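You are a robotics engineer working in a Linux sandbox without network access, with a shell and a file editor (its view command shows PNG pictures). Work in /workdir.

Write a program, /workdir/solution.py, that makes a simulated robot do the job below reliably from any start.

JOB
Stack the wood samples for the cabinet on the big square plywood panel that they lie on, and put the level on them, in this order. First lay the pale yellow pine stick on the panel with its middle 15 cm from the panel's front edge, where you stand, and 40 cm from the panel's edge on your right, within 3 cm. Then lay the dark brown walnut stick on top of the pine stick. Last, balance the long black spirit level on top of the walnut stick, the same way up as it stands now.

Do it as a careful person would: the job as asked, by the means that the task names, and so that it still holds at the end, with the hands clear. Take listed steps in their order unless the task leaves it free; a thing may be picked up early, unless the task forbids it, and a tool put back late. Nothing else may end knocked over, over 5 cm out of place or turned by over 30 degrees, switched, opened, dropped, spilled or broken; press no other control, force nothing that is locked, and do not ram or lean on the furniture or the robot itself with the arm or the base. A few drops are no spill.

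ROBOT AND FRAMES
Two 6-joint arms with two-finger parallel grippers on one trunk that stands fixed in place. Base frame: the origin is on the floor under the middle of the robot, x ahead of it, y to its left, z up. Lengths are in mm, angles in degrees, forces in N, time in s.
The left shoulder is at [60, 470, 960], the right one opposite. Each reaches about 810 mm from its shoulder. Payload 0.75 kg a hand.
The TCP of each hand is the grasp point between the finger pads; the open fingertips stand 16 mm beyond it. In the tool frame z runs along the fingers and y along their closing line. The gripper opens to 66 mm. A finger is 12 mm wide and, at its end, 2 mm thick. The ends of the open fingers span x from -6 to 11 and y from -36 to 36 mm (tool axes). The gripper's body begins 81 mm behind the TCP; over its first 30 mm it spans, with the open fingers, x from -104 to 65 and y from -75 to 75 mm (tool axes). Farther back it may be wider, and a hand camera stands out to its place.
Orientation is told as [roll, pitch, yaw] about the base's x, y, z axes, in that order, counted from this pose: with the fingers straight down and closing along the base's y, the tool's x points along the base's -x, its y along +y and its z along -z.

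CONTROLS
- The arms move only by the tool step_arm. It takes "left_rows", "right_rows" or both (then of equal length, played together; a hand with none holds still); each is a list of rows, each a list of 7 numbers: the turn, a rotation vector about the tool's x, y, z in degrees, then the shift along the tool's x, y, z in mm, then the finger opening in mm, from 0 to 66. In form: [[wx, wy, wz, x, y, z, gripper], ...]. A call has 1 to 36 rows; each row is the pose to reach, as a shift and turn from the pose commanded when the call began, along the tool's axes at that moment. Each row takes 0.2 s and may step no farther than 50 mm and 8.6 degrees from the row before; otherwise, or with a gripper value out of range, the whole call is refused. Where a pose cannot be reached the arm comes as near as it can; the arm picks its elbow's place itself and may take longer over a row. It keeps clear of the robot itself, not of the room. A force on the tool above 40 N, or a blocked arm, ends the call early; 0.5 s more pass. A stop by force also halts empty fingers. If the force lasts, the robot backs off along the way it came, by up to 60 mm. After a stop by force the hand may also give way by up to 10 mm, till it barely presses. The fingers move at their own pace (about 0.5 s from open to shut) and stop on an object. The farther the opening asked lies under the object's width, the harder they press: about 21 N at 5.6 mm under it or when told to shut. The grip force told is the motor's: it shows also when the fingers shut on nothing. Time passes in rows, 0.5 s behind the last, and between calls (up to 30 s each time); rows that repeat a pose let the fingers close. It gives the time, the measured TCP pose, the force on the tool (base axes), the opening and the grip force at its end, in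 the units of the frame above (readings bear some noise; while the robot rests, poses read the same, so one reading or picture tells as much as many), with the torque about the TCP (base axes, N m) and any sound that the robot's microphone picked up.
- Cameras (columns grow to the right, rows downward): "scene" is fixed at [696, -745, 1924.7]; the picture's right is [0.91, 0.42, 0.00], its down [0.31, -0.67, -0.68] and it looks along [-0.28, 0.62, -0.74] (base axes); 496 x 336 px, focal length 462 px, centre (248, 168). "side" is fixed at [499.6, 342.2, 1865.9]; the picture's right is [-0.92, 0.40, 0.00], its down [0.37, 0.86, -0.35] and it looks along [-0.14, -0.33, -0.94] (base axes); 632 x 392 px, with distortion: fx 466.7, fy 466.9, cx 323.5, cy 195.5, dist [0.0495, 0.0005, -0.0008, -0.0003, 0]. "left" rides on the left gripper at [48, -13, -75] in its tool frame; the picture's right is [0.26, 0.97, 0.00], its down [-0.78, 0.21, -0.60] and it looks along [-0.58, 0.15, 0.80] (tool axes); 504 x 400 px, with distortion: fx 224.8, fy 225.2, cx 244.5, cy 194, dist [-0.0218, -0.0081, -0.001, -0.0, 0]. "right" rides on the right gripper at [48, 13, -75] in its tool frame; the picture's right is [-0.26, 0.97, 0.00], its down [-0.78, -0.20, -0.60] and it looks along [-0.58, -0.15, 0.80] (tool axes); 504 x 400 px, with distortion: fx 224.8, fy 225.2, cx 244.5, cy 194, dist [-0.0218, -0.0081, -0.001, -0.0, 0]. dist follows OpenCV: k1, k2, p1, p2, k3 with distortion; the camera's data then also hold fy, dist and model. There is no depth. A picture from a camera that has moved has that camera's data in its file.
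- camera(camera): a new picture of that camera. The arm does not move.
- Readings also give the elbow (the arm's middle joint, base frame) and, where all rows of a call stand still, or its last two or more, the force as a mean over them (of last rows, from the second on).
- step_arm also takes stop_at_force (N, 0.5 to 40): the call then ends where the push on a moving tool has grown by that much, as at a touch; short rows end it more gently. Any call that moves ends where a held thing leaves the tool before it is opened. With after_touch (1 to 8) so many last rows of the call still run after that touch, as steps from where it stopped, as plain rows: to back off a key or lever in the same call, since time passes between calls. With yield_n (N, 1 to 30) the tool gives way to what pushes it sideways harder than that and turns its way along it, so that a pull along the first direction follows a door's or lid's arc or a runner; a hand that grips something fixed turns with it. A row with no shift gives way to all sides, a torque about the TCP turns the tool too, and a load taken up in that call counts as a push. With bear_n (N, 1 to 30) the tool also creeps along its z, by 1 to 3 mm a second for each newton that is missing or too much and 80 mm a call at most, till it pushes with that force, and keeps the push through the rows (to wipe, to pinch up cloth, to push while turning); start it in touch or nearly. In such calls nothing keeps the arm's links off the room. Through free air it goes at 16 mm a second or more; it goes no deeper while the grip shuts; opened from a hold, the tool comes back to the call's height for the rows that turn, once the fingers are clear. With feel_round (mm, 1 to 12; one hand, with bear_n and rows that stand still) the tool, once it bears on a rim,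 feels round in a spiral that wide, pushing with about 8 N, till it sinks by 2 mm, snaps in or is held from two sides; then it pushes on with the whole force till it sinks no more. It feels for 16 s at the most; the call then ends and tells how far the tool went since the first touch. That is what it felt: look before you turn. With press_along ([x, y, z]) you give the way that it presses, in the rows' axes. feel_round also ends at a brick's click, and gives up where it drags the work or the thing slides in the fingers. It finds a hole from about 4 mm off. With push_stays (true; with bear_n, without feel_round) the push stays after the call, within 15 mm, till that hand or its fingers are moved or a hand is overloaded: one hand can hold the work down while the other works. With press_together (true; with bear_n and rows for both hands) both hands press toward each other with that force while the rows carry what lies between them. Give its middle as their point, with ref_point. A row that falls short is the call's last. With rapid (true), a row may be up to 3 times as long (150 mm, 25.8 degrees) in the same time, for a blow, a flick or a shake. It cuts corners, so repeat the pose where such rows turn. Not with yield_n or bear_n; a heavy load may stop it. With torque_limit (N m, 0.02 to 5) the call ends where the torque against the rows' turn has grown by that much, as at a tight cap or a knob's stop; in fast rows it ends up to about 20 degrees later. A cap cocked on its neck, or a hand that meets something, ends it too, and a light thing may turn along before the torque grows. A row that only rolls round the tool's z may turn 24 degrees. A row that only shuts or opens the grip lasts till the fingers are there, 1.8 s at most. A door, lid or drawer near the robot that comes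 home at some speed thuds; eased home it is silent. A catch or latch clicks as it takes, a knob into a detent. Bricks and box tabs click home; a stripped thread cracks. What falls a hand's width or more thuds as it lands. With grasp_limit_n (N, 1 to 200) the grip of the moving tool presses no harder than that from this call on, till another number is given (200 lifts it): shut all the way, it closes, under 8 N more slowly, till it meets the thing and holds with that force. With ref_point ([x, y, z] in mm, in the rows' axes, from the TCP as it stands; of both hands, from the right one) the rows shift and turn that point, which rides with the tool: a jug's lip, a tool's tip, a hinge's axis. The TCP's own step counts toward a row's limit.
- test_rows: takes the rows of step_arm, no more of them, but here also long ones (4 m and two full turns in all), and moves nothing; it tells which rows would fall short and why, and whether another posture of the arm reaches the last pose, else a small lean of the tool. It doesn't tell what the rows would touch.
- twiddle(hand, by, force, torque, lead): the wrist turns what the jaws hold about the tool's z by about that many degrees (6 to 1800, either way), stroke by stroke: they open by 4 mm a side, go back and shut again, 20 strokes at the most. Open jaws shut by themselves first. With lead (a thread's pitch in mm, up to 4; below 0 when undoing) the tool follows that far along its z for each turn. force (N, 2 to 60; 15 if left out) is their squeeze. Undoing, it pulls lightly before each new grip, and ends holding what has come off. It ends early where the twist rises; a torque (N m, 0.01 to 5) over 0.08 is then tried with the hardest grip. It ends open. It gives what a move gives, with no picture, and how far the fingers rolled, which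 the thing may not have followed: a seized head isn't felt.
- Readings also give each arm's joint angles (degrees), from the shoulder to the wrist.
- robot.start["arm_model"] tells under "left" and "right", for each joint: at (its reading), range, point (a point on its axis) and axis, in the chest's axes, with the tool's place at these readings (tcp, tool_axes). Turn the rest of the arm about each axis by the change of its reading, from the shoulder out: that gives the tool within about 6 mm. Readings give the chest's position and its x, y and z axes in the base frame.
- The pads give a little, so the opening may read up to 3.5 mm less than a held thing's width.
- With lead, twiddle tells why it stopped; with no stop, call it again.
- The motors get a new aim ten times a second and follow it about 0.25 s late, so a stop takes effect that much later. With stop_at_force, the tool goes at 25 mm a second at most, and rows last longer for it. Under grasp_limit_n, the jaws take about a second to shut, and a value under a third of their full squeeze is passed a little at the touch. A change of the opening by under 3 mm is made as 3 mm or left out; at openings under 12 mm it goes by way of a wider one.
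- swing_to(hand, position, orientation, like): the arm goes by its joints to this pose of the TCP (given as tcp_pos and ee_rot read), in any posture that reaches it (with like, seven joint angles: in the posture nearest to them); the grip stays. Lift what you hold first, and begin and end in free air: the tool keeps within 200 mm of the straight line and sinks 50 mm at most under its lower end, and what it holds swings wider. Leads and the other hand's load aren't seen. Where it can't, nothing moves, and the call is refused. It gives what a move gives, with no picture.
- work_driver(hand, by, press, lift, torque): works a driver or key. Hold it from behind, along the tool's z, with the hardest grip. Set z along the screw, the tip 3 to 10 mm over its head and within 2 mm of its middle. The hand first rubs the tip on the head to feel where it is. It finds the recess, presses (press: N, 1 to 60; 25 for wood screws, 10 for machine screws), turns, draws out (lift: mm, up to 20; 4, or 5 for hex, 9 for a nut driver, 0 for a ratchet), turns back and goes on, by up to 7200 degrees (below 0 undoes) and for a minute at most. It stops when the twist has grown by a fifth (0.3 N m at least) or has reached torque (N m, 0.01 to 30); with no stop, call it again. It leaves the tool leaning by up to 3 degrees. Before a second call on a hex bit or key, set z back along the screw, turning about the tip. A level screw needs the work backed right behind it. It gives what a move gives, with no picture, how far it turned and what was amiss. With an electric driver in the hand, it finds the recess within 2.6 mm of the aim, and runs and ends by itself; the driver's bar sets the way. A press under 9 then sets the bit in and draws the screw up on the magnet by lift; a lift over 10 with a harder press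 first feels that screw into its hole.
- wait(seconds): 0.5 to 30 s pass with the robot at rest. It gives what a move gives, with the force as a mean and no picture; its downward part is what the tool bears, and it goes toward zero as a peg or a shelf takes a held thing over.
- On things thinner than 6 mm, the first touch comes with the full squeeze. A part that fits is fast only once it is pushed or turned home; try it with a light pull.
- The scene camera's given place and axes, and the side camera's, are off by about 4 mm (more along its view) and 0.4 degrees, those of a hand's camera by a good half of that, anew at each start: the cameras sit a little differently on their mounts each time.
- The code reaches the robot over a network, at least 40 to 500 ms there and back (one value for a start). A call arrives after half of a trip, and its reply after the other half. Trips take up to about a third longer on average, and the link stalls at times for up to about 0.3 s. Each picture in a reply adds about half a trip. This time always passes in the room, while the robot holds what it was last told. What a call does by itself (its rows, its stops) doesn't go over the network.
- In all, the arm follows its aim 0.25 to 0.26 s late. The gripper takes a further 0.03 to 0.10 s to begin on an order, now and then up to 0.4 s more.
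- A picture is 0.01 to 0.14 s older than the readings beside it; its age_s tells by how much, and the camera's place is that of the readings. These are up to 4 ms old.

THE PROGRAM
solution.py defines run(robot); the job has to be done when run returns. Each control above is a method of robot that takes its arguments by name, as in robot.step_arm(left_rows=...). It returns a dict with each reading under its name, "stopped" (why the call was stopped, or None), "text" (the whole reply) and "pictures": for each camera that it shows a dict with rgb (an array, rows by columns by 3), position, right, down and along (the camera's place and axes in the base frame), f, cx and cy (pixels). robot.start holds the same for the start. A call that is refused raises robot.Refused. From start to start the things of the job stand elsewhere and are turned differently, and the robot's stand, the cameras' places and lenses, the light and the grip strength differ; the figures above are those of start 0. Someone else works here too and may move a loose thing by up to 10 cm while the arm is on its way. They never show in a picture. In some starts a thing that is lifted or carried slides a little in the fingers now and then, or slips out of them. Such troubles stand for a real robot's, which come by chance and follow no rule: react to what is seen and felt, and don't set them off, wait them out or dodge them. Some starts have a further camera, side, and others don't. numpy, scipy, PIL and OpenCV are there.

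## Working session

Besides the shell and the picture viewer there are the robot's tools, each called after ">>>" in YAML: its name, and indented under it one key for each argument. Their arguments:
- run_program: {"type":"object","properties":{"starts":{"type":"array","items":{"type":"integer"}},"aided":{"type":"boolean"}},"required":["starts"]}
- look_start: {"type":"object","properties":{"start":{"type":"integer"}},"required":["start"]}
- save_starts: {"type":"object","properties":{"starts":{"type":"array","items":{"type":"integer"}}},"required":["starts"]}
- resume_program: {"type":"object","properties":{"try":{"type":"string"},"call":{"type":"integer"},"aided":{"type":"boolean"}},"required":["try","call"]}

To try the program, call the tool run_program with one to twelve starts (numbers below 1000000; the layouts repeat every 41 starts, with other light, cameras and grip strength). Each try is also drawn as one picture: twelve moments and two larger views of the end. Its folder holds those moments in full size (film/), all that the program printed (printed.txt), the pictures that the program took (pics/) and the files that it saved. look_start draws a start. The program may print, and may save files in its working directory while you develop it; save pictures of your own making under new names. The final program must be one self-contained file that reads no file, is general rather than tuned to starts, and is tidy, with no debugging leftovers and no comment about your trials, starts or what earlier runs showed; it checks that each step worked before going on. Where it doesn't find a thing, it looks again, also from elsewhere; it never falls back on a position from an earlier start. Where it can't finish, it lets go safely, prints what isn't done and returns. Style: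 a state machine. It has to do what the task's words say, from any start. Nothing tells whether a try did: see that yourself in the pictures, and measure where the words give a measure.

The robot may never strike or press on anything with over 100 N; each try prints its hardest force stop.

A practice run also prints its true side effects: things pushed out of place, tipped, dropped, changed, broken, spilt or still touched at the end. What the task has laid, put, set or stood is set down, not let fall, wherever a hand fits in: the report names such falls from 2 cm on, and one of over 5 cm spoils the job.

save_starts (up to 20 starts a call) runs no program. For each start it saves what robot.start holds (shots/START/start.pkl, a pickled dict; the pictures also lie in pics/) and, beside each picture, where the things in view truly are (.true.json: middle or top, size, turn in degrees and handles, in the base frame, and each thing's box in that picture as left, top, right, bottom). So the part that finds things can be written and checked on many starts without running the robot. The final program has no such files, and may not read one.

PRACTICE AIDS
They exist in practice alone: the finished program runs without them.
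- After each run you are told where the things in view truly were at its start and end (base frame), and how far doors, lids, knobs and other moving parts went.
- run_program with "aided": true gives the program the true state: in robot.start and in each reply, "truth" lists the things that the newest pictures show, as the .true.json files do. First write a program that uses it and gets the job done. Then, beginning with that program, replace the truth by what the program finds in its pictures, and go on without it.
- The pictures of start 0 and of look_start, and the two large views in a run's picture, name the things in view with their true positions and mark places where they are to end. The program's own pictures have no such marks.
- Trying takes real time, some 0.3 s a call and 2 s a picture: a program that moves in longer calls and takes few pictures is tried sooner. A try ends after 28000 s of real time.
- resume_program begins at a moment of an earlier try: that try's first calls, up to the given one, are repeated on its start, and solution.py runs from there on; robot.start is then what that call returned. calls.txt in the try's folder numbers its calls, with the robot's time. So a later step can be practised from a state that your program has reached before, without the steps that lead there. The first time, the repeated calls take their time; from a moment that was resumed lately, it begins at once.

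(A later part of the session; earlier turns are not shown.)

```bash
cd /workdir && cat src/a_base.py src/b_vision.py
```

```text
"""Stack the pine stick, the walnut stick and the spirit level on the plywood panel.

Lengths are in mm and angles in degrees.  Poses are 4x4 matrices in the base frame.  A thing's
own x runs along its length and its z points up.
"""
import contextlib
import functools
import heapq
import itertools
from dataclasses import dataclass
from enum import Enum, auto

import cv2
import numpy as np
from scipy.spatial.transform import Rotation

ORDER = ("pine", "walnut", "level")
SIZES = {"pine": (170.0, 39.0, 46.0), "walnut": (204.0, 32.0, 30.5), "level": (472.0, 24.0, 46.0)}
PANEL_SIDE = 1525.0
PANEL_TOP = 932.0
GOAL_ON_PANEL = (150.0, 400.0)  # from the front edge, from the right edge
HANDS = ("left", "right")
FULL_OPENING = 66.0

UP = np.array([0.0, 0.0, 1.0])
FINGERS_DOWN = np.diag([-1.0, 1.0, -1.0])
END_FOR_END = np.diag([-1.0, -1.0, 1.0, 1.0])


# ---------------------------------------------------------------- geometry

def turn(vector):
    return Rotation.from_rotvec(vector, degrees=True).as_matrix()


def turn_of(matrix):
    return Rotation.from_matrix(matrix).as_rotvec(degrees=True)


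def make_pose(position, axes=None):
    pose = np.eye(4)
    pose[:3, 3] = position
    if axes is not None:
        pose[:3, :3] = axes
    return pose


def flat_pose(x, y, z, yaw):
    """An upright pose, or many if arrays are given."""
    x, y, z, yaw = np.broadcast_arrays(x, y, z, np.radians(yaw))
    poses = np.zeros(x.shape + (4, 4))
    poses[..., 0, 0] = poses[..., 1, 1] = np.cos(yaw)
    poses[..., 1, 0], poses[..., 0, 1] = np.sin(yaw), -np.sin(yaw)
    poses[..., 2, 2] = poses[..., 3, 3] = 1.0
    poses[..., :3, 3] = np.stack([x, y, z], -1)
    return poses


def inverse(pose):
    return make_pose(-pose[:3, :3].T @ pose[:3, 3], pose[:3, :3].T)


def carry(pose, points):
    """Points given in the axes of a pose, or of each of many poses, in the base frame."""
    if pose.ndim == 2:
        return points @ pose[:3, :3].T + pose[:3, 3]
    return points @ pose[..., :3, :3].swapaxes(-1, -2) + pose[..., None, :3, 3]


def nudged(pose, change):
    """The pose shifted by change[:3] and turned about its own origin by change[3:]."""
    return make_pose(pose[:3, 3] + change[:3], turn(change[3:]) @ pose[:3, :3])


def raised(pose, height):
    return make_pose(pose[:3, 3] + height * UP, pose[:3, :3])


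def at_height(pose, z):
    return raised(pose, z - pose[2, 3])


def change_between(start, end):
    return np.r_[end[:3, 3] - start[:3, 3], turn_of(end[:3, :3] @ start[:3, :3].T)]


def yaw_of(pose):
    return np.degrees(np.arctan2(pose[..., 1, 0], pose[..., 0, 0]))


def wrap(angle, period=360.0):
    return (angle + period / 2) % period - period / 2


def ramp(value, zero, one):
    return np.clip((value - zero) / (one - zero), 0.0, 1.0)


def split(path, most):
    """A path in stretches of about equal length, each of so many poses at the most."""
    return np.array_split(path, -(-len(path) // most))


def box_corners(low, high):
    return np.array(list(itertools.product(*zip(low, high))), float)


@dataclass(eq=False)
class Thing:
    name: str
    size: np.ndarray
    pose: np.ndarray

    @property
    def middle(self):
        return self.pose[:3, 3]

    @property
    def top(self):
        return self.corners()[:, 2].max()

    @property
    def bottom(self):
        return self.corners()[:, 2].min()

    @property
    def toppled(self):
        """Whether this is the level, lying on its side.  Its vial then looks along its y."""
        return self.name == "level" and self.size[1] > self.size[2]

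    def corners(self):
        return carry(self.pose, box_corners(-self.size / 2, self.size / 2))

    def at(self, pose):
        return Thing(self.name, self.size, pose)

    def underside(self, margin=0.0):
        """Points all over the underside, widened by a margin, in the thing's own axes."""
        length, width = self.size[:2] / 2 + margin
        along = np.linspace(-length, length, int(length / 12) + 1)
        across = (-width, 0.0, width) if margin else (-width, width)
        return np.array(list(itertools.product(along, across, (-self.size[2] / 2,))))

    def offset_on(self, other):
        """The middle's place in the other thing's axes, counted from the middle of its top."""
        return carry(inverse(other.pose), self.middle) - UP * (other.size[2] + self.size[2]) / 2

    def lies_on(self, other):
        along, across, height = self.offset_on(other)
        return abs(along) < other.size[0] / 2 and abs(across) < other.size[1] / 2 + 3 and abs(height) < 8


# ---------------------------------------------------------------- pictures

def finger_corners(side, opening):
    """Corners of a hull round one finger, in tool axes."""
    rings = ((17, -3, 8, 0, 3), (-55, -36, 22, 7, 32), (-80, -42, 26, 7, 34))
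    return np.vstack([box_corners((x0, side * (opening / 2 + y0), z), (x1, side * (opening / 2 + y1), z))
                      for z, x0, x1, y0, y1 in rings])


def sample(image, pixels):
    """Bilinear values of an image at pixels of any shape (..., 2)."""
    flat = np.ascontiguousarray(pixels, np.float32).reshape(-1, 2)
    padded = np.zeros((-(-max(len(flat), 1) // 1024) * 1024, 2), np.float32)
    padded[:len(flat)] = flat
    values = cv2.remap(image, padded.reshape(-1, 1024, 2), None, cv2.INTER_LINEAR,
                       borderMode=cv2.BORDER_REPLICATE)
    return values.reshape((-1,) + image.shape[2:])[:len(flat)].reshape(pixels.shape[:-1] + image.shape[2:])


def camera_pose(picture):
    axes = np.array([picture["right"], picture["down"], picture["along"]]).T
    return make_pose(picture["position"], Rotation.from_matrix(axes).as_matrix())


class View:
    """A picture, its colour classes, and the pose of the mount that its camera rides on.

    The mount of a hand camera is the tool; a fixed camera is its own mount.
    """

    def __init__(self, name, picture, on_mount):
        self.name = name
        self.rgb = picture["rgb"].astype(np.float32)
        self.focal = np.array([picture["f"], picture.get("fy", picture["f"])])
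        self.centre = np.array([picture["cx"], picture["cy"]]) - 0.5
        self.dist = np.asarray(picture.get("dist", np.zeros(5)), float)
        self.on_mount = on_mount
        self.told = camera_pose(picture) @ inverse(on_mount)
        self.mount = self.told
        self.clear = np.ones(self.rgb.shape[:2], np.float32)
        self.white = None  # the colour of the bare panel
        self.classes = {}

    @property
    def camera(self):
        return self.mount @ self.on_mount

    def project(self, points, camera=None):
        """Pixels of points; those that the lens cannot take in get a pixel far outside."""
        local = carry(np.linalg.inv(self.camera if camera is None else camera), points)
        depth = np.maximum(local[..., 2], 1e-3)
        x, y = local[..., 0] / depth, local[..., 1] / depth
        valid = (local[..., 2] > 5) & (x * x + y * y < 3.2)
        x, y = x * valid, y * valid
        k1, k2, p1, p2, k3 = self.dist
        r2 = x * x + y * y
        scale = 1 + r2 * (k1 + r2 * (k2 + r2 * k3))
        bent = np.stack([x * scale + 2 * p1 * x * y + p2 * (r2 + 2 * x * x),
                         y * scale + p1 * (r2 + 2 * y * y) + 2 * p2 * x * y], -1)
        return np.where(valid[..., None], bent * self.focal + self.centre, -1e4)

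    def shows(self, pixels, border=3):
        height, width = self.clear.shape
        inside = ((pixels >= border) & (pixels < (width - border, height - border))).all(-1)
        return inside & (sample(self.clear, pixels) > 0.5)

    def hide(self, corners, margin):
        """Mark the picture of a convex part of the robot as hidden."""
        mix = np.linspace(0, 1, 9)[:, None, None, None]
        pixels = self.project(mix * corners[:, None] + (1 - mix) * corners[None]).reshape(-1, 2)
        pixels = pixels[pixels[:, 0] > -1e3]
        if len(pixels) > 2:
            hull = cv2.convexHull(np.round(pixels).astype(np.int32))
            cv2.fillConvexPoly(self.clear, hull, 0)
            cv2.polylines(self.clear, [hull], True, 0, 2 * margin + 1)

    def fill_patches(self):
        """Take light spots within a small patch of something else for part of it, not for bare panel."""
        other = ((self.classes["panel"] < 0.4) & (self.clear > 0)).astype(np.uint8)
        for contour in cv2.findContours(other, cv2.RETR_LIST, cv2.CHAIN_APPROX_SIMPLE)[0]:
            if max(cv2.boundingRect(contour)[2:]) < 70:
                cv2.fillConvexPoly(self.classes["panel"], cv2.convexHull(contour), 0)

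    def classify(self, things, last_white):
        """Sort the pixels by their colour relative to the bare panel's, which cancels the light."""
        smooth = cv2.GaussianBlur(self.rgb, (0, 0), 0.8) + 2
        ground = np.stack(np.meshgrid(np.arange(260, 700, 8), np.arange(-700, 700, 8), PANEL_TOP), -1).reshape(-1, 3)
        for thing in things:
            ground = ground[~blocked(self.camera[:3, 3], ground, thing)]
        pixels = self.project(ground)
        colours = np.vstack([sample(smooth, pixels[self.shows(pixels)]), np.tile(last_white, (20, 1))])
        colours = colours[colours[:, 1] > 0.65 * np.percentile(colours[:, 1], 90)]
        blueness = np.log(colours[:, 2] / colours[:, 0])
        self.white = np.median(colours[blueness > np.percentile(blueness, 80) - 0.08], 0)
        red, light, blue = np.moveaxis(np.log(smooth / self.white), -1, 0)
        red, blue = red - light, blue - light
        vial = ramp(-red, 0.03, 0.09) * ramp(-blue, 0.12, 0.3) * ramp(light, -1.0, -0.7)
        grey = ramp(np.abs(red), 0.15, 0.08) * ramp(blue, -0.25, -0.12) * ramp(light, -0.3, -0.5)
        no_shadow = ramp(4 * (blue - red) - light, 0.55, 0.9)  # the level is darker than a shadow, or bluer
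        self.classes = {
            "pine": ramp(-blue, 0.24, 0.33) * ramp(red, 0.0, 0.05) * ramp(red + 0.5 * blue, 0.06, 0.0)
            * ramp(light, -2.2, -1.8),
            "walnut": ramp(red, 0.08, 0.16) * ramp(red + 0.5 * blue, 0.03, 0.1) * ramp(light, -0.35, -0.6),
            "level": np.maximum(grey * no_shadow, vial),
            "vial": vial,
            "panel": ramp(light, -0.75, -0.45) * ramp(blue, -0.17, -0.09) * ramp(red, 0.13, 0.07),
        }
        self.classes["bare"] = self.classes["panel"] * ramp(light, -0.4, -0.25)
        self.classes = {name: value.astype(np.float32) for name, value in self.classes.items()}


# ---------------------------------------------------------------- outlines

def outline_edges(thing, eye):
    """The edges that bound a thing as seen from the eye, as (start, end, a point inside)."""
    if thing.name == "panel":
        corner, back, left = carry(thing.pose, np.array([[0, 0, 0], [330, 0, 0], [0, PANEL_SIDE, 0.0]]))
        inside = carry(thing.pose, np.array([40.0, 40.0, 0.0])) - corner
        return [(corner, back, inside), (corner, left, inside)]
    half = thing.size / 2
    local_eye = carry(inverse(thing.pose), eye)
    edges = []
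    for along in range(3):
        a, b = (along + 1) % 3, (along + 2) % 3
        for sign_a, sign_b in itertools.product((-1, 1), repeat=2):
            if (sign_a * local_eye[a] > half[a]) != (sign_b * local_eye[b] > half[b]):
                ends = np.zeros((2, 3))
                ends[:, along] = -half[along], half[along]
                ends[:, a], ends[:, b] = sign_a * half[a], sign_b * half[b]
                inward = -thing.pose[:3, :3] @ ends.mean(0)
                edges.append((*carry(thing.pose, ends), inward))
    return edges


def blocked(eye, points, thing):
    """Which lines of sight from the eye to the points pass through the thing."""
    into = inverse(thing.pose)
    start = carry(into, eye)
    rays = carry(into, points) - start
    rays[np.abs(rays) < 1e-9] = 1e-9
    hits = (np.array([[[-1.0]], [[1.0]]]) * (thing.size / 2 + 1.0) - start) / rays
    enter, leave = hits.min(0).max(-1), hits.max(0).min(-1)
    return (enter < leave) & (leave > 0) & (enter < 0.995)


def seen_against(eye, points, panel):
    """Which lines of sight from the eye through the points end on the panel."""
    rays = points - eye
    hits = eye + rays * (PANEL_TOP - eye[2]) / np.minimum(rays[:, 2:], -1e-3)
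    on_panel = carry(inverse(panel.pose), hits)[:, :2]
    return np.all((on_panel > 0) & (on_panel < PANEL_SIDE), 1)


def outline(view, thing, others, spacing=4.0):
    """Visible points on a thing's outline: where they are, their pixels, outward normals and worth.

    A normal's length is the unit in which its edge is sought: a pixel, or more close to the lens.
    """
    eye = view.camera[:3, 3]
    found = [np.zeros((0, 8))]
    for start, end, inward in outline_edges(thing, eye):
        length = np.linalg.norm(end - start)
        points = np.linspace(start, end, int(length / 1.5))
        pixels = view.project(points)
        tangents = view.project(points + (end - start) / length) - pixels
        speeds = np.linalg.norm(tangents, axis=1)
        usable = view.shows(pixels) & (speeds > 0.02) & (speeds < 50)
        units = np.clip(0.6 * view.focal[0] / np.linalg.norm(points - eye, axis=1), 1.0, 4.0)
        run = np.cumsum(1.5 * np.where(usable, speeds, 0) / units)
        step = spacing * (2.5 if thing.name == "panel" else 1.0)
        keep = usable & (np.diff(np.floor(run / step), prepend=0) > 0) & (run > 2) & (run < run[-1] - 2)
        points, pixels, tangents = points[keep], pixels[keep], tangents[keep] / speeds[keep, None]
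        normals = tangents[:, ::-1] * (1, -1) * units[keep, None]
        towards = view.project(points + inward / np.linalg.norm(inward)) - pixels
        normals *= -np.sign((normals * towards).sum(1))[:, None]
        # The level's shadow, which falls toward the robot, may be as dark as the level itself.
        shaded = thing.name == "level" and inward[0] > 0.25 * np.linalg.norm(inward[:2])
        found.append(np.c_[points, pixels, normals, np.full(len(points), 0.1 if shaded else 1.0)])
    found = np.vstack(found)
    pixel_size = np.linalg.norm(found[:, :3] - eye, axis=1, keepdims=True) / view.focal[0]
    inside = found[:, :3] - 2.5 * pixel_size * found[:, 5:7] @ view.camera[:3, :2].T
    for other in others:
        if other.name not in (thing.name, "panel"):
            free = ~blocked(eye, found[:, :3], other) & ~blocked(eye, inside, other)
            found, inside = found[free], inside[free]
        elif other.name == "panel" and thing.name == "level":
            found[~seen_against(eye, found[:, :3], other), 7] = 0.1  # the floor is as dark, too
    return np.split(found, [3, 5, 7], 1)


def class_step(view, name, pixels, normals):
    """How clearly the thing's colour ends at these pixels (-1 to 1)."""
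    depths = np.array([1.5, 3.0])[:, None] * normals[..., None, :]
    inner = sample(view.classes[name], pixels[..., None, :] - depths).mean(-1)
    outer = sample(view.classes[name], pixels[..., None, :] + depths).mean(-1)
    return inner - outer


def find_edges(view, name, pixels, normals, reach):
    """For each outline point, the offset along its normal of the real edge, and its weight."""
    offsets = np.arange(-reach, reach + 0.1, 0.5)
    line = pixels[:, None] + offsets[:, None] * normals[:, None]
    normal = normals[:, None]
    rows = np.arange(len(pixels))
    nearness = np.exp(-0.5 * (offsets / reach) ** 2)
    seen = view.shows(line, 2) & view.shows(line + 2 * normal, 0) & view.shows(line - 2 * normal, 0)
    step = class_step(view, name, line, normal) * seen
    if reach > 4:
        best = (step * nearness).argmax(1)
        return offsets[best], ramp(step[rows, best], 0.3, 0.7)
    along = normal[..., ::-1] * (1, -1)
    change = sum(sample(view.rgb, line + shift * along + 0.75 * normal)
                 - sample(view.rgb, line + shift * along - 0.75 * normal) for shift in (-1.3, 0, 1.3))
    strength = np.linalg.norm(change / (3 * view.white), axis=-1) * seen
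    best = np.clip((strength * nearness * (step > 0.15)).argmax(1), 1, len(offsets) - 2)
    before, peak, after = (strength[rows, best + k] for k in (-1, 0, 1))
    fine = np.clip(0.25 * (after - before) / np.maximum(2 * peak - before - after, 1e-4), -0.5, 0.5)
    return offsets[best] + fine, ramp(step[rows, best], 0.15, 0.5) * ramp(peak, 0.04, 0.12)


def on_back(level, along, across=0.0):
    """Points along the level's face that bears the vial, so far off its middle line."""
    sideways, outward = np.eye(3)[[2, 1] if level.toppled else [1, 2]]
    return carry(level.pose, np.outer(along, (1, 0, 0)) + across * sideways + outward * (level.size / 2 + 1))


def find_vial(view, level):
    """The vial marks the level's middle: its offset along the level, told like that of an edge point."""
    along = np.arange(-60.0, 61.0, 1.0)
    points = on_back(level, along)
    pixels = view.project(points)
    vial = along[sample(view.classes["vial"], pixels) > 0.3]
    offset = vial.mean() if len(vial) else 0.0
    whole = 34 < len(vial) < 53 and view.shows(pixels[np.abs(along - offset) < 26]).all()
    found = (points[60], pixels[60], pixels[64] - pixels[60], offset / 4, 2.0)
    return [np.array([value])[:int(whole)] for value in found]


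def measure(view, thing, others, reach):
    """Points of a thing, their pixels and normals, how far off they are found, and their weights."""
    points, pixels, normals, worth = outline(view, thing, others)
    offsets, weights = find_edges(view, thing.name, pixels, normals, reach)
    found = [points, pixels, normals, offsets, weights * worth[:, 0]]
    return [np.concatenate(pair) for pair in zip(found, find_vial(view, thing))] if thing.name == "level" else found


def edge_rows(view, points, pixels, normals, pivot):
    """How the points' offsets along their normals change with a shift and a turn about the pivot."""
    slopes = np.stack([((view.project(points + 0.1 * axis) - pixels) * normals).sum(1) * 10
                       for axis in np.eye(3)], 1) / (normals ** 2).sum(1, keepdims=True)
    return np.hstack([slopes, np.radians(np.cross(points - pivot, slopes))])


def spread(shift, angle, axes=np.eye(3)):
    """Information matrix of a pose that is known to within these deviations along the axes."""
    both = np.kron(np.eye(2), axes)
    return both @ np.diag(1 / np.r_[np.broadcast_to(shift, 3), np.broadcast_to(angle, 3)] ** 2) @ both.T


def fit(views, things, priors, reaches=(12, 9, 6, 3, 3, 2.5), grips=()):
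    """Move the things and the camera mounts till the outlines lie on the edges in the pictures.

    priors maps each name to (pose, information).  A grip (hand, thing, pose in the tool,
    information) ties a held thing to the mount of that hand's camera.
    """
    names = [view.name for view in views] + [thing.name for thing in things]
    block = {name: slice(6 * i, 6 * i + 6) for i, name in enumerate(names)}
    for reach in reaches:
        poses = {view.name: view.mount for view in views} | {thing.name: thing.pose for thing in things}
        matrix, vector = np.zeros((6 * len(names),) * 2), np.zeros(6 * len(names))
        for name in names:
            pose, information = priors[name]
            matrix[block[name], block[name]] += information
            vector[block[name]] += information @ change_between(poses[name], pose)
        for hand, name, in_tool, information in grips:
            rows = np.zeros((6, len(vector)))
            rows[:, block[name]], rows[:, block[hand]] = np.eye(6), -np.eye(6)
            rows[:3, block[hand]][:, 3:] = np.radians(np.cross(np.eye(3), poses[name][:3, 3] - poses[hand][:3, 3]))
            matrix += rows.T @ information @ rows
            vector += rows.T @ information @ change_between(poses[name], poses[hand] @ in_tool)
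        measured = []
        for view, thing in itertools.product(views, things):
            points, pixels, normals, offsets, weights = measure(view, thing, things, reach)
            if len(points):
                rows = np.zeros((len(points), len(vector)))
                rows[:, block[thing.name]] = edge_rows(view, points, pixels, normals, thing.middle)
                rows[:, block[view.name]] = -edge_rows(view, points, pixels, normals, view.mount[:3, 3])
                measured.append(np.c_[rows, offsets, weights])
        measured = np.vstack(measured + [np.zeros((0, len(vector) + 2))])
        rows, offsets, weights = measured[:, :-2], measured[:, -2], measured[:, -1]
        noise = max(1.0, reach / 4)
        step = np.zeros(len(vector))
        for tolerance in (reach, reach / 2, reach / 4, reach / 4):
            weighted = rows.T * weights / (1 + ((offsets - rows @ step) / tolerance) ** 2) / noise ** 2
            total = matrix + weighted @ rows
            step = np.linalg.solve(total, vector + weighted @ offsets)
        for view in views:
            view.mount = nudged(view.mount, step[block[view.name]])
        for thing in things:
            thing.pose = nudged(thing.pose, step[block[thing.name]])
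    covariance = np.linalg.inv(total)
    return {name: covariance[block[name], block[name]] for name in names}


def on_edge(view, name, pixels, normals):
    """Which outline points lie on an edge of the thing's colour."""
    offsets, weights = find_edges(view, name, pixels, normals, 3)
    return (weights > 0.3) & (np.abs(offsets) < 1.6)


def agreement(view, thing, others):
    """How many outline points of the thing the view should show, and how many it does show."""
    _, pixels, normals, worth = outline(view, thing, others)
    return np.array([worth.sum(), worth[on_edge(view, thing.name, pixels, normals)].sum()])


def in_plain_view(view, points, thing, others):
    """Which points of a thing are in the picture, hidden neither by the robot nor by the other things."""
    seen = view.shows(view.project(points))
    for other in others:
        if other.name not in (thing.name, "panel"):
            seen &= ~blocked(view.camera[:3, 3], points, other)
    return seen


def vacated(view, thing, others):
    """Along how much of the thing's back the view shows bare panel instead."""
    along = np.arange(-thing.size[0] / 2 + 6, thing.size[0] / 2 - 5, 2.0)
    points = carry(thing.pose, np.c_[along, np.zeros((len(along), 2))] + UP * thing.size[2] / 4)
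    bare = sample(view.classes["bare"], view.project(points)) > 0.5
    return 2.0 * np.sum(bare & in_plain_view(view, points, thing, others))


def vial_vote(view, level, others):
    """1 if the view shows the vial where it belongs, -1 if it should but does not, else 0."""
    band = np.array([on_back(level, np.linspace(-30, 30, 13), across) for across in np.linspace(-12, 12, 9)])
    sight, outward = view.camera[:3, 3] - band[4, 6], band[4, 6] - level.middle
    breadth = SIZES["level"][1] * view.focal[0] * (sight @ outward) / (sight @ sight) / np.linalg.norm(outward)
    green = sample(view.classes["vial"], view.project(band)).max(0)
    there, missing = green[4:9].mean() > 0.3 and breadth > 0, green.max() < 0.2 and breadth > 3
    return int(there) - int(missing) if in_plain_view(view, band[4, 4:9], level, others).all() else 0


def aim_camera(view, things, information):
    """Move a hand camera's mount, within its doubt, to where the outlines fit the picture best."""
    outlines = [(thing.name, *outline(view, thing, things, 10.0)) for thing in things]
    root = np.linalg.cholesky(np.linalg.inv(information))
    random = np.random.default_rng(0)
    leaders = np.zeros((1, 6))
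    for scatter, blur in ((1.2, 5.0), (0.5, 4.0), (0.25, 2.5), (0.12, 1.5)):
        draws = np.vstack([leaders, random.choice(leaders, 1500) + scatter * random.standard_normal((1500, 6))])
        changes = draws @ root.T
        mounts = np.tile(np.eye(4), (len(draws), 1, 1))
        mounts[:, :3, :3] = turn(changes[:, 3:]) @ view.mount[:3, :3]
        mounts[:, :3, 3] = view.mount[:3, 3] + changes[:, :3]
        scores = -0.3 * (draws ** 2).sum(1)
        for name, points, _, normals, worth in outlines:
            pixels = view.project(points, mounts @ view.on_mount)
            depth = 1.5 * blur * normals / np.linalg.norm(normals, axis=1, keepdims=True)
            inner, outer = sample(cv2.GaussianBlur(view.classes[name], (0, 0), blur),
                                  np.stack([pixels - depth, pixels + depth]))
            scores += ((inner - outer) * view.shows(pixels)) @ worth[:, 0]
        leaders = draws[np.argsort(-scores)[:12]]
    view.mount = nudged(view.mount, root @ leaders[0])


# ---------------------------------------------------------------- searching the panel

CELL = 4.0
GRID = np.stack(np.meshgrid(np.arange(60, 960, CELL), np.arange(-1000, 900, CELL), indexing="ij"), -1)


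def plan_view(views, name, heights, blend=np.mean):
    """Map from above of where the views show a colour at all of the heights; -1 where none can tell."""
    maps = []
    for view in views:
        pixels = [view.project(np.dstack([GRID, np.full(GRID.shape[:2], z)])) for z in heights]
        unseen = ~np.all([view.shows(p, 1) for p in pixels], 0)
        maps.append(np.ma.array(np.min([sample(view.classes[name], p) for p in pixels], 0), mask=unseen))
    return blend(np.ma.array(maps), 0).filled(-1).astype(np.float32)


def footprints(things, margin):
    """Map from above of how high the things stand over the panel, each widened by a margin."""
    heights = np.zeros(GRID.shape[:2], np.float32)
    for thing in sorted(things, key=lambda thing: thing.top):
        half = thing.size / 2 + (margin, margin, 0)
        cells = (carry(thing.pose, box_corners(-half, half))[:, :2] - GRID[0, 0]) / CELL
        hull = cv2.convexHull(np.round(16 * cells[:, ::-1]).astype(np.int32))
        cv2.fillConvexPoly(heights, hull, float(thing.top - PANEL_TOP), shift=4)
    return heights


def disc(cells):
    return cv2.getStructuringElement(cv2.MORPH_ELLIPSE, (cells, cells))


def patches(cells):
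    """The connected parts of a map from above, without specks and slivers."""
    count, labels = cv2.connectedComponents(cv2.morphologyEx(cells.astype(np.uint8), cv2.MORPH_OPEN, disc(5)))
    return [labels == label for label in range(1, count) if np.sum(labels == label) * CELL ** 2 > 1000]


def look_up(plan, points):
    """The values of a map from above under points."""
    cells = np.rint((points[..., :2] - GRID[0, 0]) / CELL).astype(int)
    return plan[np.clip(cells[..., 0], 0, plan.shape[0] - 1), np.clip(cells[..., 1], 0, plan.shape[1] - 1)]


def best_match(image, pattern, yaws, bonus=0.0):
    """Where and how turned a pattern(along, across) -> weights fits a plan view best."""
    best = (-np.inf, 0.0, 0.0, 0.0)
    steps = np.arange(-70, 71) * CELL
    x, y = np.meshgrid(steps, steps, indexing="ij")
    for yaw in yaws:
        cos, sin = np.cos(np.radians(yaw)), np.sin(np.radians(yaw))
        kernel = pattern(x * cos + y * sin, y * cos - x * sin).astype(np.float32)
        scores = cv2.filter2D(image, -1, kernel, borderType=cv2.BORDER_CONSTANT) + bonus
        cell = np.unravel_index(scores.argmax(), scores.shape)
        best = max(best, (float(scores[cell]), *GRID[cell], float(yaw)))
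    return best


def search_thing(views, name, size, foot):
    """The best place for a thing of this size that rests at this height, and how well it fits."""
    def pattern(along, across):
        gap = np.maximum(np.abs(along) - size[0] / 2, np.abs(across) - size[1] / 2)
        inside, ring = gap < -2, (gap > 5) & (gap < 18)
        return inside / inside.sum() - ring / ring.sum()

    image = plan_view(views, name, (foot + 4, foot + size[2] - 3))
    image[image < 0] = 0.3
    bonus = 0.0
    if size == SIZES["level"]:
        vial = np.maximum(plan_view(views, "vial", (foot + size[2],)), 0)
        bonus = 0.4 * np.sqrt(ramp(cv2.GaussianBlur(vial, (0, 0), 3.0), 0.0, 0.4))
    score, x, y, yaw = best_match(image, pattern, np.arange(0, 180, 2.5 if name == "level" else 5), bonus)
    return score, Thing(name, np.array(size), flat_pose(x, y, foot + size[2] / 2, yaw))


def search_panel(views):
    """The panel, with its origin at its front right corner and its x running back from the robot."""
    image = plan_view(views, "panel", (PANEL_TOP,))
    image = np.pad(np.where(image < 0, 0, 2 * image - 1), 1)
    best = (-np.inf,)
    for yaw in np.arange(-30, 30.1, 1.0):
        turned = GRID @ flat_pose(0, 0, 0, yaw)[:2, :2].T
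        bare = sample(image, ((turned - GRID[0, 0]) / CELL + 1)[..., ::-1])
        rise = np.convolve(bare.sum(1), np.repeat([1, -1], 6), "same")
        row = int(rise[:100].argmax())
        if rise[row] > best[0]:
            best = (rise[row], yaw, row, bare[row + 2:row + 35].mean(0))
    _, yaw, row, strip = best
    sums = np.r_[0, np.cumsum(strip)]
    columns = np.arange(len(strip))
    cover = sums[np.minimum(columns + int(PANEL_SIDE / CELL), len(strip))] - sums[columns]
    column = int((cover + 1e-4 * columns).argmax())
    corner = make_pose((*(GRID[row, column] - CELL / 2), 0))
    return Thing("panel", np.zeros(3), flat_pose(0, 0, PANEL_TOP, yaw) @ corner)
```

```bash
cd /workdir && cat src/c_arm.py src/d_world.py
```

```text
# ---------------------------------------------------------------- arms

SAFE_SPAN = 585.0  # from the shoulder to the wrist; the arm is straight at about 605
STRETCHED = 550.0  # span from which the joints' friction can read as a force that stops the arm


def tool_axes(heading, pitch=0.0):
    """Fingers down, leaning by pitch toward the heading."""
    return Rotation.from_euler("ZY", [heading, -pitch], degrees=True).as_matrix() @ FINGERS_DOWN


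def heading_of(tool):
    return np.degrees(np.arctan2(-tool[..., 0, 1], tool[..., 1, 1]))


@functools.lru_cache(maxsize=None)
def gripper_points(opening):
    """Points all over the fingers and just under the gripper's body, in tool axes."""
    points = []
    for side in (-1, 1):
        tip, root, top = finger_corners(side, opening).reshape(3, 8, 3)[:, ::2]
        points += [tip + share * (root - tip) for share in (0, 0.15, 0.3, 0.5, 0.75, 1)] + [top]
    for xs, ys, zs in (((-50, -20, 10, 40), np.linspace(-75, 75, 7), (-73,)),
                       ((-104, -77, 65), (-40, -13, 13, 40), (-73,)), ((-50, -5, 40), (-75, 75), (-100, -130))):
        points.append(list(itertools.product(xs, ys, zs)))
    return np.vstack(points)


class Arm:
    """One arm: its readings, how far the tool truly lies from them, and what it holds."""

    def __init__(self, hand, start):
        self.hand = hand
        model = start["arm_model"][hand]
        joints = np.array(model["point"])
        self.shoulder = joints[1] + start["chest position"]
        self.upper = np.linalg.norm(joints[3] - joints[1])
        self.fore = np.linalg.norm(joints[5] - joints[3])
        self.tool_length = np.linalg.norm(model["tcp"] - joints[5])
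        self.outward = np.sign(self.shoulder[1])
        self.parked = make_pose((*self.shoulder[:2] + (160, 130 * self.outward), PANEL_TOP + 220), tool_axes(0))
        self.error = np.zeros(6)
        self.doubt = np.linalg.inv(spread(9.0, 2.5))
        self.opening = FULL_OPENING
        self.held = None
        self.in_tool = None
        self.read(start)
        self.checked_at = self.reading
        self.camera_in_tool = inverse(self.reading) @ camera_pose(start["pictures"][hand])

    def read(self, reply):
        angles = Rotation.from_euler("xyz", reply[self.hand + "_ee_rot"], degrees=True)
        self.reading = make_pose(reply[self.hand + "_tcp_pos"], angles.as_matrix() @ FINGERS_DOWN)
        self.width = reply[self.hand + "_width"]
        self.lift_force = reply[self.hand + "_ft_force"][2]
        self.elbow = np.array(reply[self.hand + "_elbow"])
        if self.held:
            self.held.pose = self.tool @ self.in_tool

    @property
    def tool(self):
        return nudged(self.reading, self.error)

    def reading_for(self, tool):
        """The reading at which the tool truly has this pose, as far as the arm reaches.

        High over the things the exact place does not matter, so the arm stays more bent there.
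        """
        reading = make_pose(tool[:3, 3] - self.error[:3], turn(-self.error[3:]) @ tool[:3, :3])
        return self.pulled_in(reading, SAFE_SPAN + 7 - 12 * ramp(tool[2, 3] - PANEL_TOP, 135, 155))

    def span(self, tool):
        return np.linalg.norm(self.wrist(tool) - self.shoulder)

    def grips(self, thing):
        return -5 < self.width - thing.size[1] < 7

    def take_up(self, thing):
        """The fingers have shut on a thing, which has squared it up between their pads."""
        in_tool = inverse(self.tool) @ thing.pose
        across = in_tool[:3, 1]
        square = Rotation.align_vectors([(0, np.sign(across[1]), 0)], [across])[0].as_matrix()
        grasp_point = carry(inverse(in_tool), np.zeros(3)) * (1, 0, 1)
        self.in_tool = make_pose(np.zeros(3), square @ in_tool[:3, :3]) @ make_pose(-grasp_point)
        self.held = thing
        thing.pose = self.tool @ self.in_tool

    def prior(self):
        """What is known of the tool's true pose; the error drifts as the posture changes."""
        moved = change_between(self.checked_at, self.reading)
        change = min(1.0, np.linalg.norm(moved[:3]) / 250 + np.linalg.norm(moved[3:]) / 120)
        return self.tool, np.linalg.inv(self.doubt + np.linalg.inv(spread(1 + 4 * change, 0.2 + 0.9 * change)))

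    def wrist(self, tools):
        return tools[..., :3, 3] - self.tool_length * tools[..., :3, 2]

    def twist(self, tools):
        """Heading of the tool, counted from the direction in which the arm points."""
        out = self.wrist(tools) - self.shoulder
        return wrap(heading_of(tools) - np.degrees(np.arctan2(out[..., 1], out[..., 0])))

    def slack(self, tools):
        """By how much poses lie within reach and within the joints' ranges (mm; below 0: beyond)."""
        out = self.wrist(tools) - self.shoulder
        span, flat = np.linalg.norm(out, axis=-1), np.linalg.norm(out[..., :2], axis=-1)
        cosine = (span ** 2 + self.fore ** 2 - self.upper ** 2) / (2 * span * self.fore)
        slope = np.arctan2(out[..., 2], flat) - np.arccos(np.clip(cosine, -1, 1))
        fingers = tools[..., :3, 2]
        level = (out[..., :2] * fingers[..., :2]).sum(-1) / flat
        bend = np.degrees(np.arccos(np.clip(np.cos(slope) * level + np.sin(slope) * fingers[..., 2], -1, 1)))
        return np.min([SAFE_SPAN - span, flat - 130, 3 * (124 - bend), 3 * (bend - 20),
                       3 * (140 - np.abs(self.twist(tools)))], 0)

    def pulled_in(self, tools, span=SAFE_SPAN):
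        """The poses, drawn level toward the shoulder where the wrist would lie beyond this span."""
        out = self.wrist(tools) - self.shoulder
        flat = np.linalg.norm(out[..., :2], axis=-1, keepdims=True)
        allowed = np.sqrt(np.maximum(span ** 2 - out[..., 2:] ** 2, 0))
        tools = tools.copy()
        tools[..., :2, 3] -= out[..., :2] * np.maximum(1 - allowed / flat, 0)
        return tools

    def between(self, start, end, step, angle):
        """Poses from start (left out) to end, turning the way round that the wrist allows."""
        swing = wrap(heading_of(end) - heading_of(start))
        swing += 360 * np.round((self.twist(end) - self.twist(start) - swing) / 360)
        rest = turn_of((turn(swing * UP) @ start[:3, :3]).T @ end[:3, :3])
        shift = end[:3, 3] - start[:3, 3]
        count = int(np.ceil(max(np.linalg.norm(shift) / step, (abs(swing) + np.linalg.norm(rest)) / angle, 1)))
        shares = np.arange(1, count + 1)[:, None] / count
        poses = np.tile(np.eye(4), (count, 1, 1))
        poses[:, :3, 3] = start[:3, 3] + shares * shift
        poses[:, :3, :3] = turn(shares * swing * UP) @ start[:3, :3] @ turn(shares * rest)
        return poses

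    def hulls(self, with_links):
        """Convex pieces that together enclose the arm."""
        pieces = [carry(self.tool, finger_corners(side, self.width)) for side in (-1, 1)]
        if with_links:
            pieces += [carry(self.tool, box_corners(low, high)) for low, high in (
                ((-50, -78, -130), (35, 78, -75)), ((-108, -35, -145), (65, 35, -70)),
                ((-35, -35, -230), (35, 35, -110)))]
            for a, b in ((self.shoulder, self.elbow), (self.elbow, self.wrist(self.tool))):
                pieces.append(np.vstack([box_corners(end - 38, end + 38) for end in (a, b)]))
        return pieces


class Upset(Exception):
    """A step did not go as planned; the robot has to make itself safe and look again."""


class Body:
    """The robot: moves the arms to true poses and takes pictures."""

    def __init__(self, robot):
        self.robot = robot
        self.arms = {hand: Arm(hand, robot.start) for hand in HANDS}
        self.fixed_cameras = [name for name in robot.start["pictures"] if name not in HANDS]
        self.first_views = [View(name, robot.start["pictures"][name], np.eye(4)) for name in self.fixed_cameras]

    def play(self, arm, poses, rests=1):
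        """Play true poses in one call; False if a stretched arm has stopped on force.

        The rows count from where the tool is, which makes up for what the soft joints left of the last call.
        """
        readings = [arm.reading] + [arm.reading_for(pose) for pose in [*poses] + [poses[-1]] * rests]
        steps = inverse(arm.reading) @ np.vstack([arm.between(a, b, 48, 8.4) for a, b in zip(readings, readings[1:])])
        rows = [[float(value) for value in (*turn_of(step[:3, :3]), *step[:3, 3], arm.opening)] for step in steps]
        try:
            reply = self.robot.step_arm(**{arm.hand + "_rows": rows})
        except self.robot.Refused as refusal:
            raise Upset(f"a move of the {arm.hand} arm was refused: {refusal}") from None
        for each in self.arms.values():
            each.read(reply)
        if reply["stopped"] and not ("force" in reply["stopped"] and arm.span(arm.reading) > STRETCHED):
            raise Upset(f"the {arm.hand} arm stopped: {reply['stopped']}")
        if any("out of reach" in key for key in reply) and self.miss(arm, poses[-1]) > 25:
            raise Upset(f"the {arm.hand} arm could not reach where it was sent")
        return not reply["stopped"]

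    def move(self, arm, target, step=25.0, angle=5.0, rests=1, give=0.0):
        """Go straight to a pose, and return it.

        If friction stops the arm on the way it goes on, a few times; with give, it is drawn in by so much each time.
        """
        for _ in range(4):
            if all(self.play(arm, part, rests) for part in split(arm.between(arm.tool, target, step, angle), 12)):
                return target
            if give:
                target = arm.pulled_in(target, arm.span(arm.tool) - give)
        raise Upset(f"the {arm.hand} arm kept stopping on force")

    def miss(self, arm, target):
        """How far the tool is from a pose; a degree counts as 2.5 mm."""
        left = change_between(arm.reading, arm.reading_for(target))
        return max(np.linalg.norm(left[:3]), 2.5 * np.linalg.norm(left[3:]))

    def settle(self, arm, target, tolerance=2.5, tries=3):
        for _ in range(tries):
            if self.miss(arm, target) > tolerance:
                self.move(arm, target, 10.0, 3.0)

    def rise(self, arm, z, step=15.0, give=0.0):
        """Go straight up till the tool really is at this height."""
        target = at_height(arm.tool, z + 3)
        for _ in range(4):
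            if arm.tool[2, 3] < z - 3:
                target = self.move(arm, target, step, give=give)

    def grip(self, arm, opening):
        arm.opening = opening
        self.move(arm, arm.tool, rests=3)

    def view(self, name):
        picture = self.robot.camera(camera=name)["pictures"][name]
        if name not in HANDS:
            return View(name, picture, np.eye(4))
        arm = self.arms[name]
        view = View(name, picture, arm.camera_in_tool)
        arm.reading = view.told
        return view


# ---------------------------------------------------------------- what is where

LOW_OBSTACLE, TALL_OBSTACLE = 45.0, 72.0
MAP_HEIGHTS = (2, 15, 45)
WELL_SEEN = 0.65  # share of an outline that a picture shows if the thing is there
VIAL_WORTH = 0.2  # what a vial in its place adds to that


def resting(pose, shift, angle):
    """Prior for a thing that lies flat at a known height."""
    return pose, spread((shift, shift, 0.1), (0.05, 0.05, angle))


class World:
    """Keeps track of the things, the panel, and the errors of the cameras and arms."""

    def __init__(self, body):
        self.body = body
        self.things = {}
        self.panel = None
        self.corner_seen = False
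        self.vial_hidden = False  # the level lies on its side, and no view tells which way
        self.mounts = {}
        self.whites = {}
        self.obstacles = np.zeros(GRID.shape[:2], np.float32)
        self.in_sight, self.ever_seen, self.ever_free = np.zeros((3, *GRID.shape[:2]), bool)
        self.taken = np.zeros((len(MAP_HEIGHTS), *GRID.shape[:2]), bool)
        self.first_views = [self.prepare(view) for view in body.first_views]

    @property
    def goal(self):
        return carry(self.panel.pose, np.array([*GOAL_ON_PANEL, 0.0]))

    @property
    def complete(self):
        return len(self.things) == len(ORDER) and bool(self.mounts) and not self.vial_hidden

    def everything(self):
        return [*self.things.values(), self.panel]

    def prepare(self, view):
        own = self.body.arms.get(view.name)
        view.mount = own.tool if own else self.mounts.get(view.name, view.told)
        for arm in self.body.arms.values():
            for hull in arm.hulls(with_links=arm is not own):
                view.hide(hull, 3)
        view.classify(self.things.values(), self.whites.get(view.name, (150, 140, 130)))
        self.whites[view.name] = view.white
        return view

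    def take(self, names):
        return [self.prepare(view) for view in [self.body.view(name) for name in names]]

    def camera_prior(self, view):
        if view.name in HANDS:
            return self.body.arms[view.name].prior()
        if view.name in self.mounts:
            return self.mounts[view.name], spread(0.05, 0.005)
        return view.told, spread((2, 2, 3), 0.35, view.told[:3, :3])

    def aim(self, view):
        arm = self.body.arms[view.name]
        aim_camera(view, [thing for thing in self.everything() if thing is not arm.held], arm.prior()[1])

    def adopt(self, view, covariances):
        arm = self.body.arms[view.name]
        arm.error = change_between(arm.reading, view.mount)
        arm.doubt, arm.checked_at = covariances[view.name], arm.reading

    def match(self, views, thing):
        """How many outline points of a thing the views should show, and the share that they do."""
        due, found = sum((agreement(view, thing, self.everything()) for view in views), np.zeros(2))
        return due, found / max(due, 1.0)

    def covered(self, thing):
        return any(other.lies_on(thing) for other in self.things.values())

    def floats(self, thing):
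        """Whether nothing bears the thing, though all that could is known."""
        lower = footprints([other for other in self.things.values() if other.top < thing.bottom + 5], 4)
        ground = PANEL_TOP + look_up(lower, carry(thing.pose, thing.underside())).max()
        return thing.bottom > ground + 5 and len(self.things) == len(ORDER)

    def vial_verdict(self, views, level):
        """-1 if a view misses the vial at its place, else 1 if one shows it there, else 0."""
        return min(filter(None, (vial_vote(view, level, self.everything()) for view in views)), default=0)

    def vial_side(self, views, level):
        """On which side of the toppled level its vial is, along its y; 0 if the views cannot tell."""
        return np.sign(self.vial_verdict(views, level) - self.vial_verdict(views, level.at(level.pose @ END_FOR_END)))

    def credit(self, views, thing):
        """How well the views bear a thing out (0 to 1).  What lies under another shows little."""
        if self.floats(thing) or any(vacated(view, thing, self.everything()) > 10 for view in views):
            return 0.0
        due, share = self.match(views, thing)
        if thing.name == "level":
            share += VIAL_WORTH * self.vial_verdict(views, thing)
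        return max(share, WELL_SEEN) if self.covered(thing) or due < 12 else share

    def refine(self, views):
        priors = {view.name: self.camera_prior(view) for view in views}
        priors |= {name: resting(thing.pose, *((2, 1) if self.covered(thing) else (10, 4)))
                   for name, thing in self.things.items()}
        priors["panel"] = resting(self.panel.pose, *((0.3, 0.05) if self.mounts else (20, 3)))
        covariances = fit(views, self.everything(), priors, (6, 6, 3, 3, 2.5))
        for thing in self.things.values():
            if thing.toppled and self.vial_side(views, thing) < 0:
                thing.pose = thing.pose @ END_FOR_END
        return covariances

    def places_for(self, views, name):
        """Where a thing may be: on the panel, on others or under one; upright or on its side."""
        close = any(view.name in HANDS for view in views)
        length, width, height = SIZES[name]
        sizes, feet = [SIZES[name]], {PANEL_TOP}
        others = [thing for thing in self.things.values() if thing.name != name]
        stacked = PANEL_TOP + sum(SIZES[lower][2] for lower in ORDER[:ORDER.index(name)])
        if self.mounts:
            sizes += [(length, height, width)] * (name == "pine" or name == "level" and close)
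            feet |= {round(foot) for foot in [stacked] + [other.top for other in others]}
        for size in sizes:
            for foot in feet:
                score, thing = search_thing(views, name, size, foot)
                if score > 0.4 and self.match(views, thing)[0] > 12:
                    yield thing
            for other, foot in itertools.product(others, {PANEL_TOP, stacked}):
                if abs(other.bottom - foot - size[2]) < 3:
                    yield Thing(name, np.array(size), at_height(other.pose, foot + size[2] / 2))

    def find(self, views, name):
        """Put the thing at the place that the views bear out best; forget it if they bear out none."""
        known = self.things
        found = [(self.credit(views, known[name]) + 0.1, known[name])] if name in known else []
        for thing in list(self.places_for(views, name)):
            self.things = {key: other.at(other.pose) for key, other in known.items()} | {name: thing}
            self.refine(views)
            if name != "level" or not self.mounts or self.vial_verdict(views, thing) >= 0:
                found.append((self.credit(views, thing), thing))
        credit, thing = max(found, key=lambda entry: entry[0], default=(0.0, None))
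        self.things = {key: other for key, other in (known | {name: thing}).items() if key != name or credit > 0.6}

    def survey(self, arm=None):
        """Find the panel and the things with the fixed cameras, and with this arm's camera."""
        views = self.take(self.body.fixed_cameras + ([arm.hand] if arm else []))
        if arm and self.panel:
            self.aim(views[-1])
        if not self.corner_seen:
            self.panel = search_panel(views)
        self.refine(views)
        for name in 2 * ORDER[::-1]:
            enough = WELL_SEEN + VIAL_WORTH * (name == "level")
            if name not in self.things or self.credit(views, self.things[name]) < enough:
                self.find(views, name)
        covariances = self.refine(views)
        self.corner_seen = self.corner_seen or self.shows_corner(views)
        self.vial_hidden = any(thing.toppled and not self.vial_side(views, thing) for thing in self.things.values())
        overlooking = all(view.camera[2, 3] > PANEL_TOP + 320 for view in views)
        if len(self.things) == len(ORDER) and overlooking:
            if self.first_views:  # before the arms were parked, they hid other parts of the panel
                for first, view in zip(self.first_views, views):
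                    first.mount = view.mount
                self.note_ground(self.first_views)
                self.first_views = []
            self.note_ground(views)
            self.map_obstacles()
            if self.corner_seen and len(views) > 1:
                self.mounts |= {view.name: view.mount for view in views if view.name not in HANDS}
        if arm:
            self.adopt(views[-1], covariances)

    def shows_corner(self, views):
        """Whether the views show enough of both the panel's front edge and its right edge."""
        counts = np.zeros(2)
        for view in views:
            points, pixels, normals, _ = outline(view, self.panel, self.everything())
            on_panel = carry(inverse(self.panel.pose), points[on_edge(view, "panel", pixels, normals)])
            counts += np.sum(on_panel[:, :2] > 1, 0)
        return counts[0] >= 4 and counts[1] >= 12

    def note_ground(self, views):
        """Note the places that no view shows bare, at several heights.  What is hidden stays as last seen."""
        for view in views:
            for thing in self.things.values():
                view.hide(thing.corners(), 2)
            view.fill_patches()
        bare = np.array([plan_view(views, "panel", (PANEL_TOP + height,), np.max) for height in MAP_HEIGHTS])
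        free = np.logical_or.accumulate(bare > 0.4)
        self.taken = np.where(np.logical_or.accumulate(bare >= 0), ~free, self.taken)
        self.in_sight = (bare[0] >= 0) | (footprints(self.things.values(), 60) > 0)
        self.ever_seen |= self.in_sight
        self.ever_free |= free[1]

    def map_obstacles(self):
        """Map how high whatever else stands on the panel.  Anything may stand where no camera has looked."""
        on_panel = carry(inverse(self.panel.pose), np.dstack([GRID, np.zeros(GRID.shape[:2])]))[..., :2]
        within = np.all((on_panel > 20) & (on_panel < PANEL_SIDE - 20), -1)
        shadows = self.ever_free & (footprints(self.things.values(), 65) > 0)
        taken = self.taken & within & ~shadows & (footprints(self.things.values(), 12) == 0)
        low, tall = np.zeros((2, *GRID.shape[:2]), bool)
        for patch in patches(taken[1]):
            low |= patch
            if np.ptp(GRID[patch][:, 1]) > 250:  # boards lie across the panel, and may go on out of sight
                low |= on_panel[..., 0] > np.percentile(on_panel[patch, 0], 1)
        for patch in patches(within & ~self.ever_seen):
            tall |= patch
        tall |= low & taken[2]
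        self.obstacles = np.maximum(LOW_OBSTACLE * low, TALL_OBSTACLE * tall).astype(np.float32)

    def follow_slide(self, view):
        """If the hand's camera shows the held thing lower in the fingers than it was, take that over."""
        arm = self.body.arms[view.name]
        expected = view.mount @ arm.in_tool
        found = []
        for guess in (0, 11, 22, 33):
            thing = arm.held.at(raised(expected, -guess))
            priors = {view.name: (view.mount, spread(0.01, 0.001)),
                      thing.name: (thing.pose, spread((3, 2, 7), (0.7, 3, 1), expected[:3, :3]))}
            fit([view], [thing], priors, (12, 6, 3, 2.5))
            due, shown = agreement(view, thing, [])
            drop = expected[2, 3] - thing.middle[2]
            found.append((shown / max(due, 20) - abs(drop) / 200, drop, thing.pose))
        score, drop, pose = max(found, key=lambda entry: entry[0])
        arm.held.pose = pose if drop > 4 and score > 0.45 else expected
        arm.in_tool = inverse(view.mount) @ arm.held.pose

    def watch(self, arm):
        self.follow_slide(*self.take([arm.hand]))

    def look(self, arm, sought, fixed=True):
        """Find the arm's true pose among the things, and the pose of the thing that it seeks or holds.

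        Returns the names of the things that are not where they were.
        """
        views = self.take([arm.hand] + (self.body.fixed_cameras if fixed else []))
        priors = {view.name: self.camera_prior(view) for view in views}
        priors |= {name: resting(thing.pose, 2, 0.7) for name, thing in self.things.items()}
        priors["panel"] = resting(self.panel.pose, 0.3, 0.05)
        self.aim(views[0])
        grips = []
        if arm.held:
            self.follow_slide(views[0])
            priors[sought.name] = (sought.pose, spread(100, 50))
            grips = [(arm.hand, sought.name, arm.in_tool, spread((3, 2, 3), (0.7, 1.5, 1), sought.pose[:3, :3]))]
        covariances = fit(views, self.everything(), priors, grips=grips)
        moved = [name for name, thing in self.things.items()
                 if self.is_gone(views if thing is sought else views[1:], thing)]
        if fixed and not arm.held and self.shifted_lengthwise(views, sought):
            moved.append(sought.name)
        if not moved:
            self.adopt(views[0], covariances)
            if arm.held:
                arm.in_tool = inverse(arm.tool) @ sought.pose
        return moved

    def is_gone(self, views, thing):
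        fixed = [view for view in views if view.name not in HANDS]
        due, share = self.match(views, thing)
        return ((due > 25 and share < 0.35 and not self.covered(thing))
                or any(vacated(view, thing, self.everything()) > 14 for view in fixed))

    def shifted_lengthwise(self, views, thing):
        """Whether the outline fits clearly better some way along the thing, which its long edges do not betray."""
        places = [thing.at(thing.pose @ make_pose((shift, 0, 0))) for shift in (0, -100, -70, -40, 40, 70, 100)]
        scores = [due * (2 * share - 1) for due, share in (self.match(views, place) for place in places)]
        return max(scores) > scores[0] + 10
```

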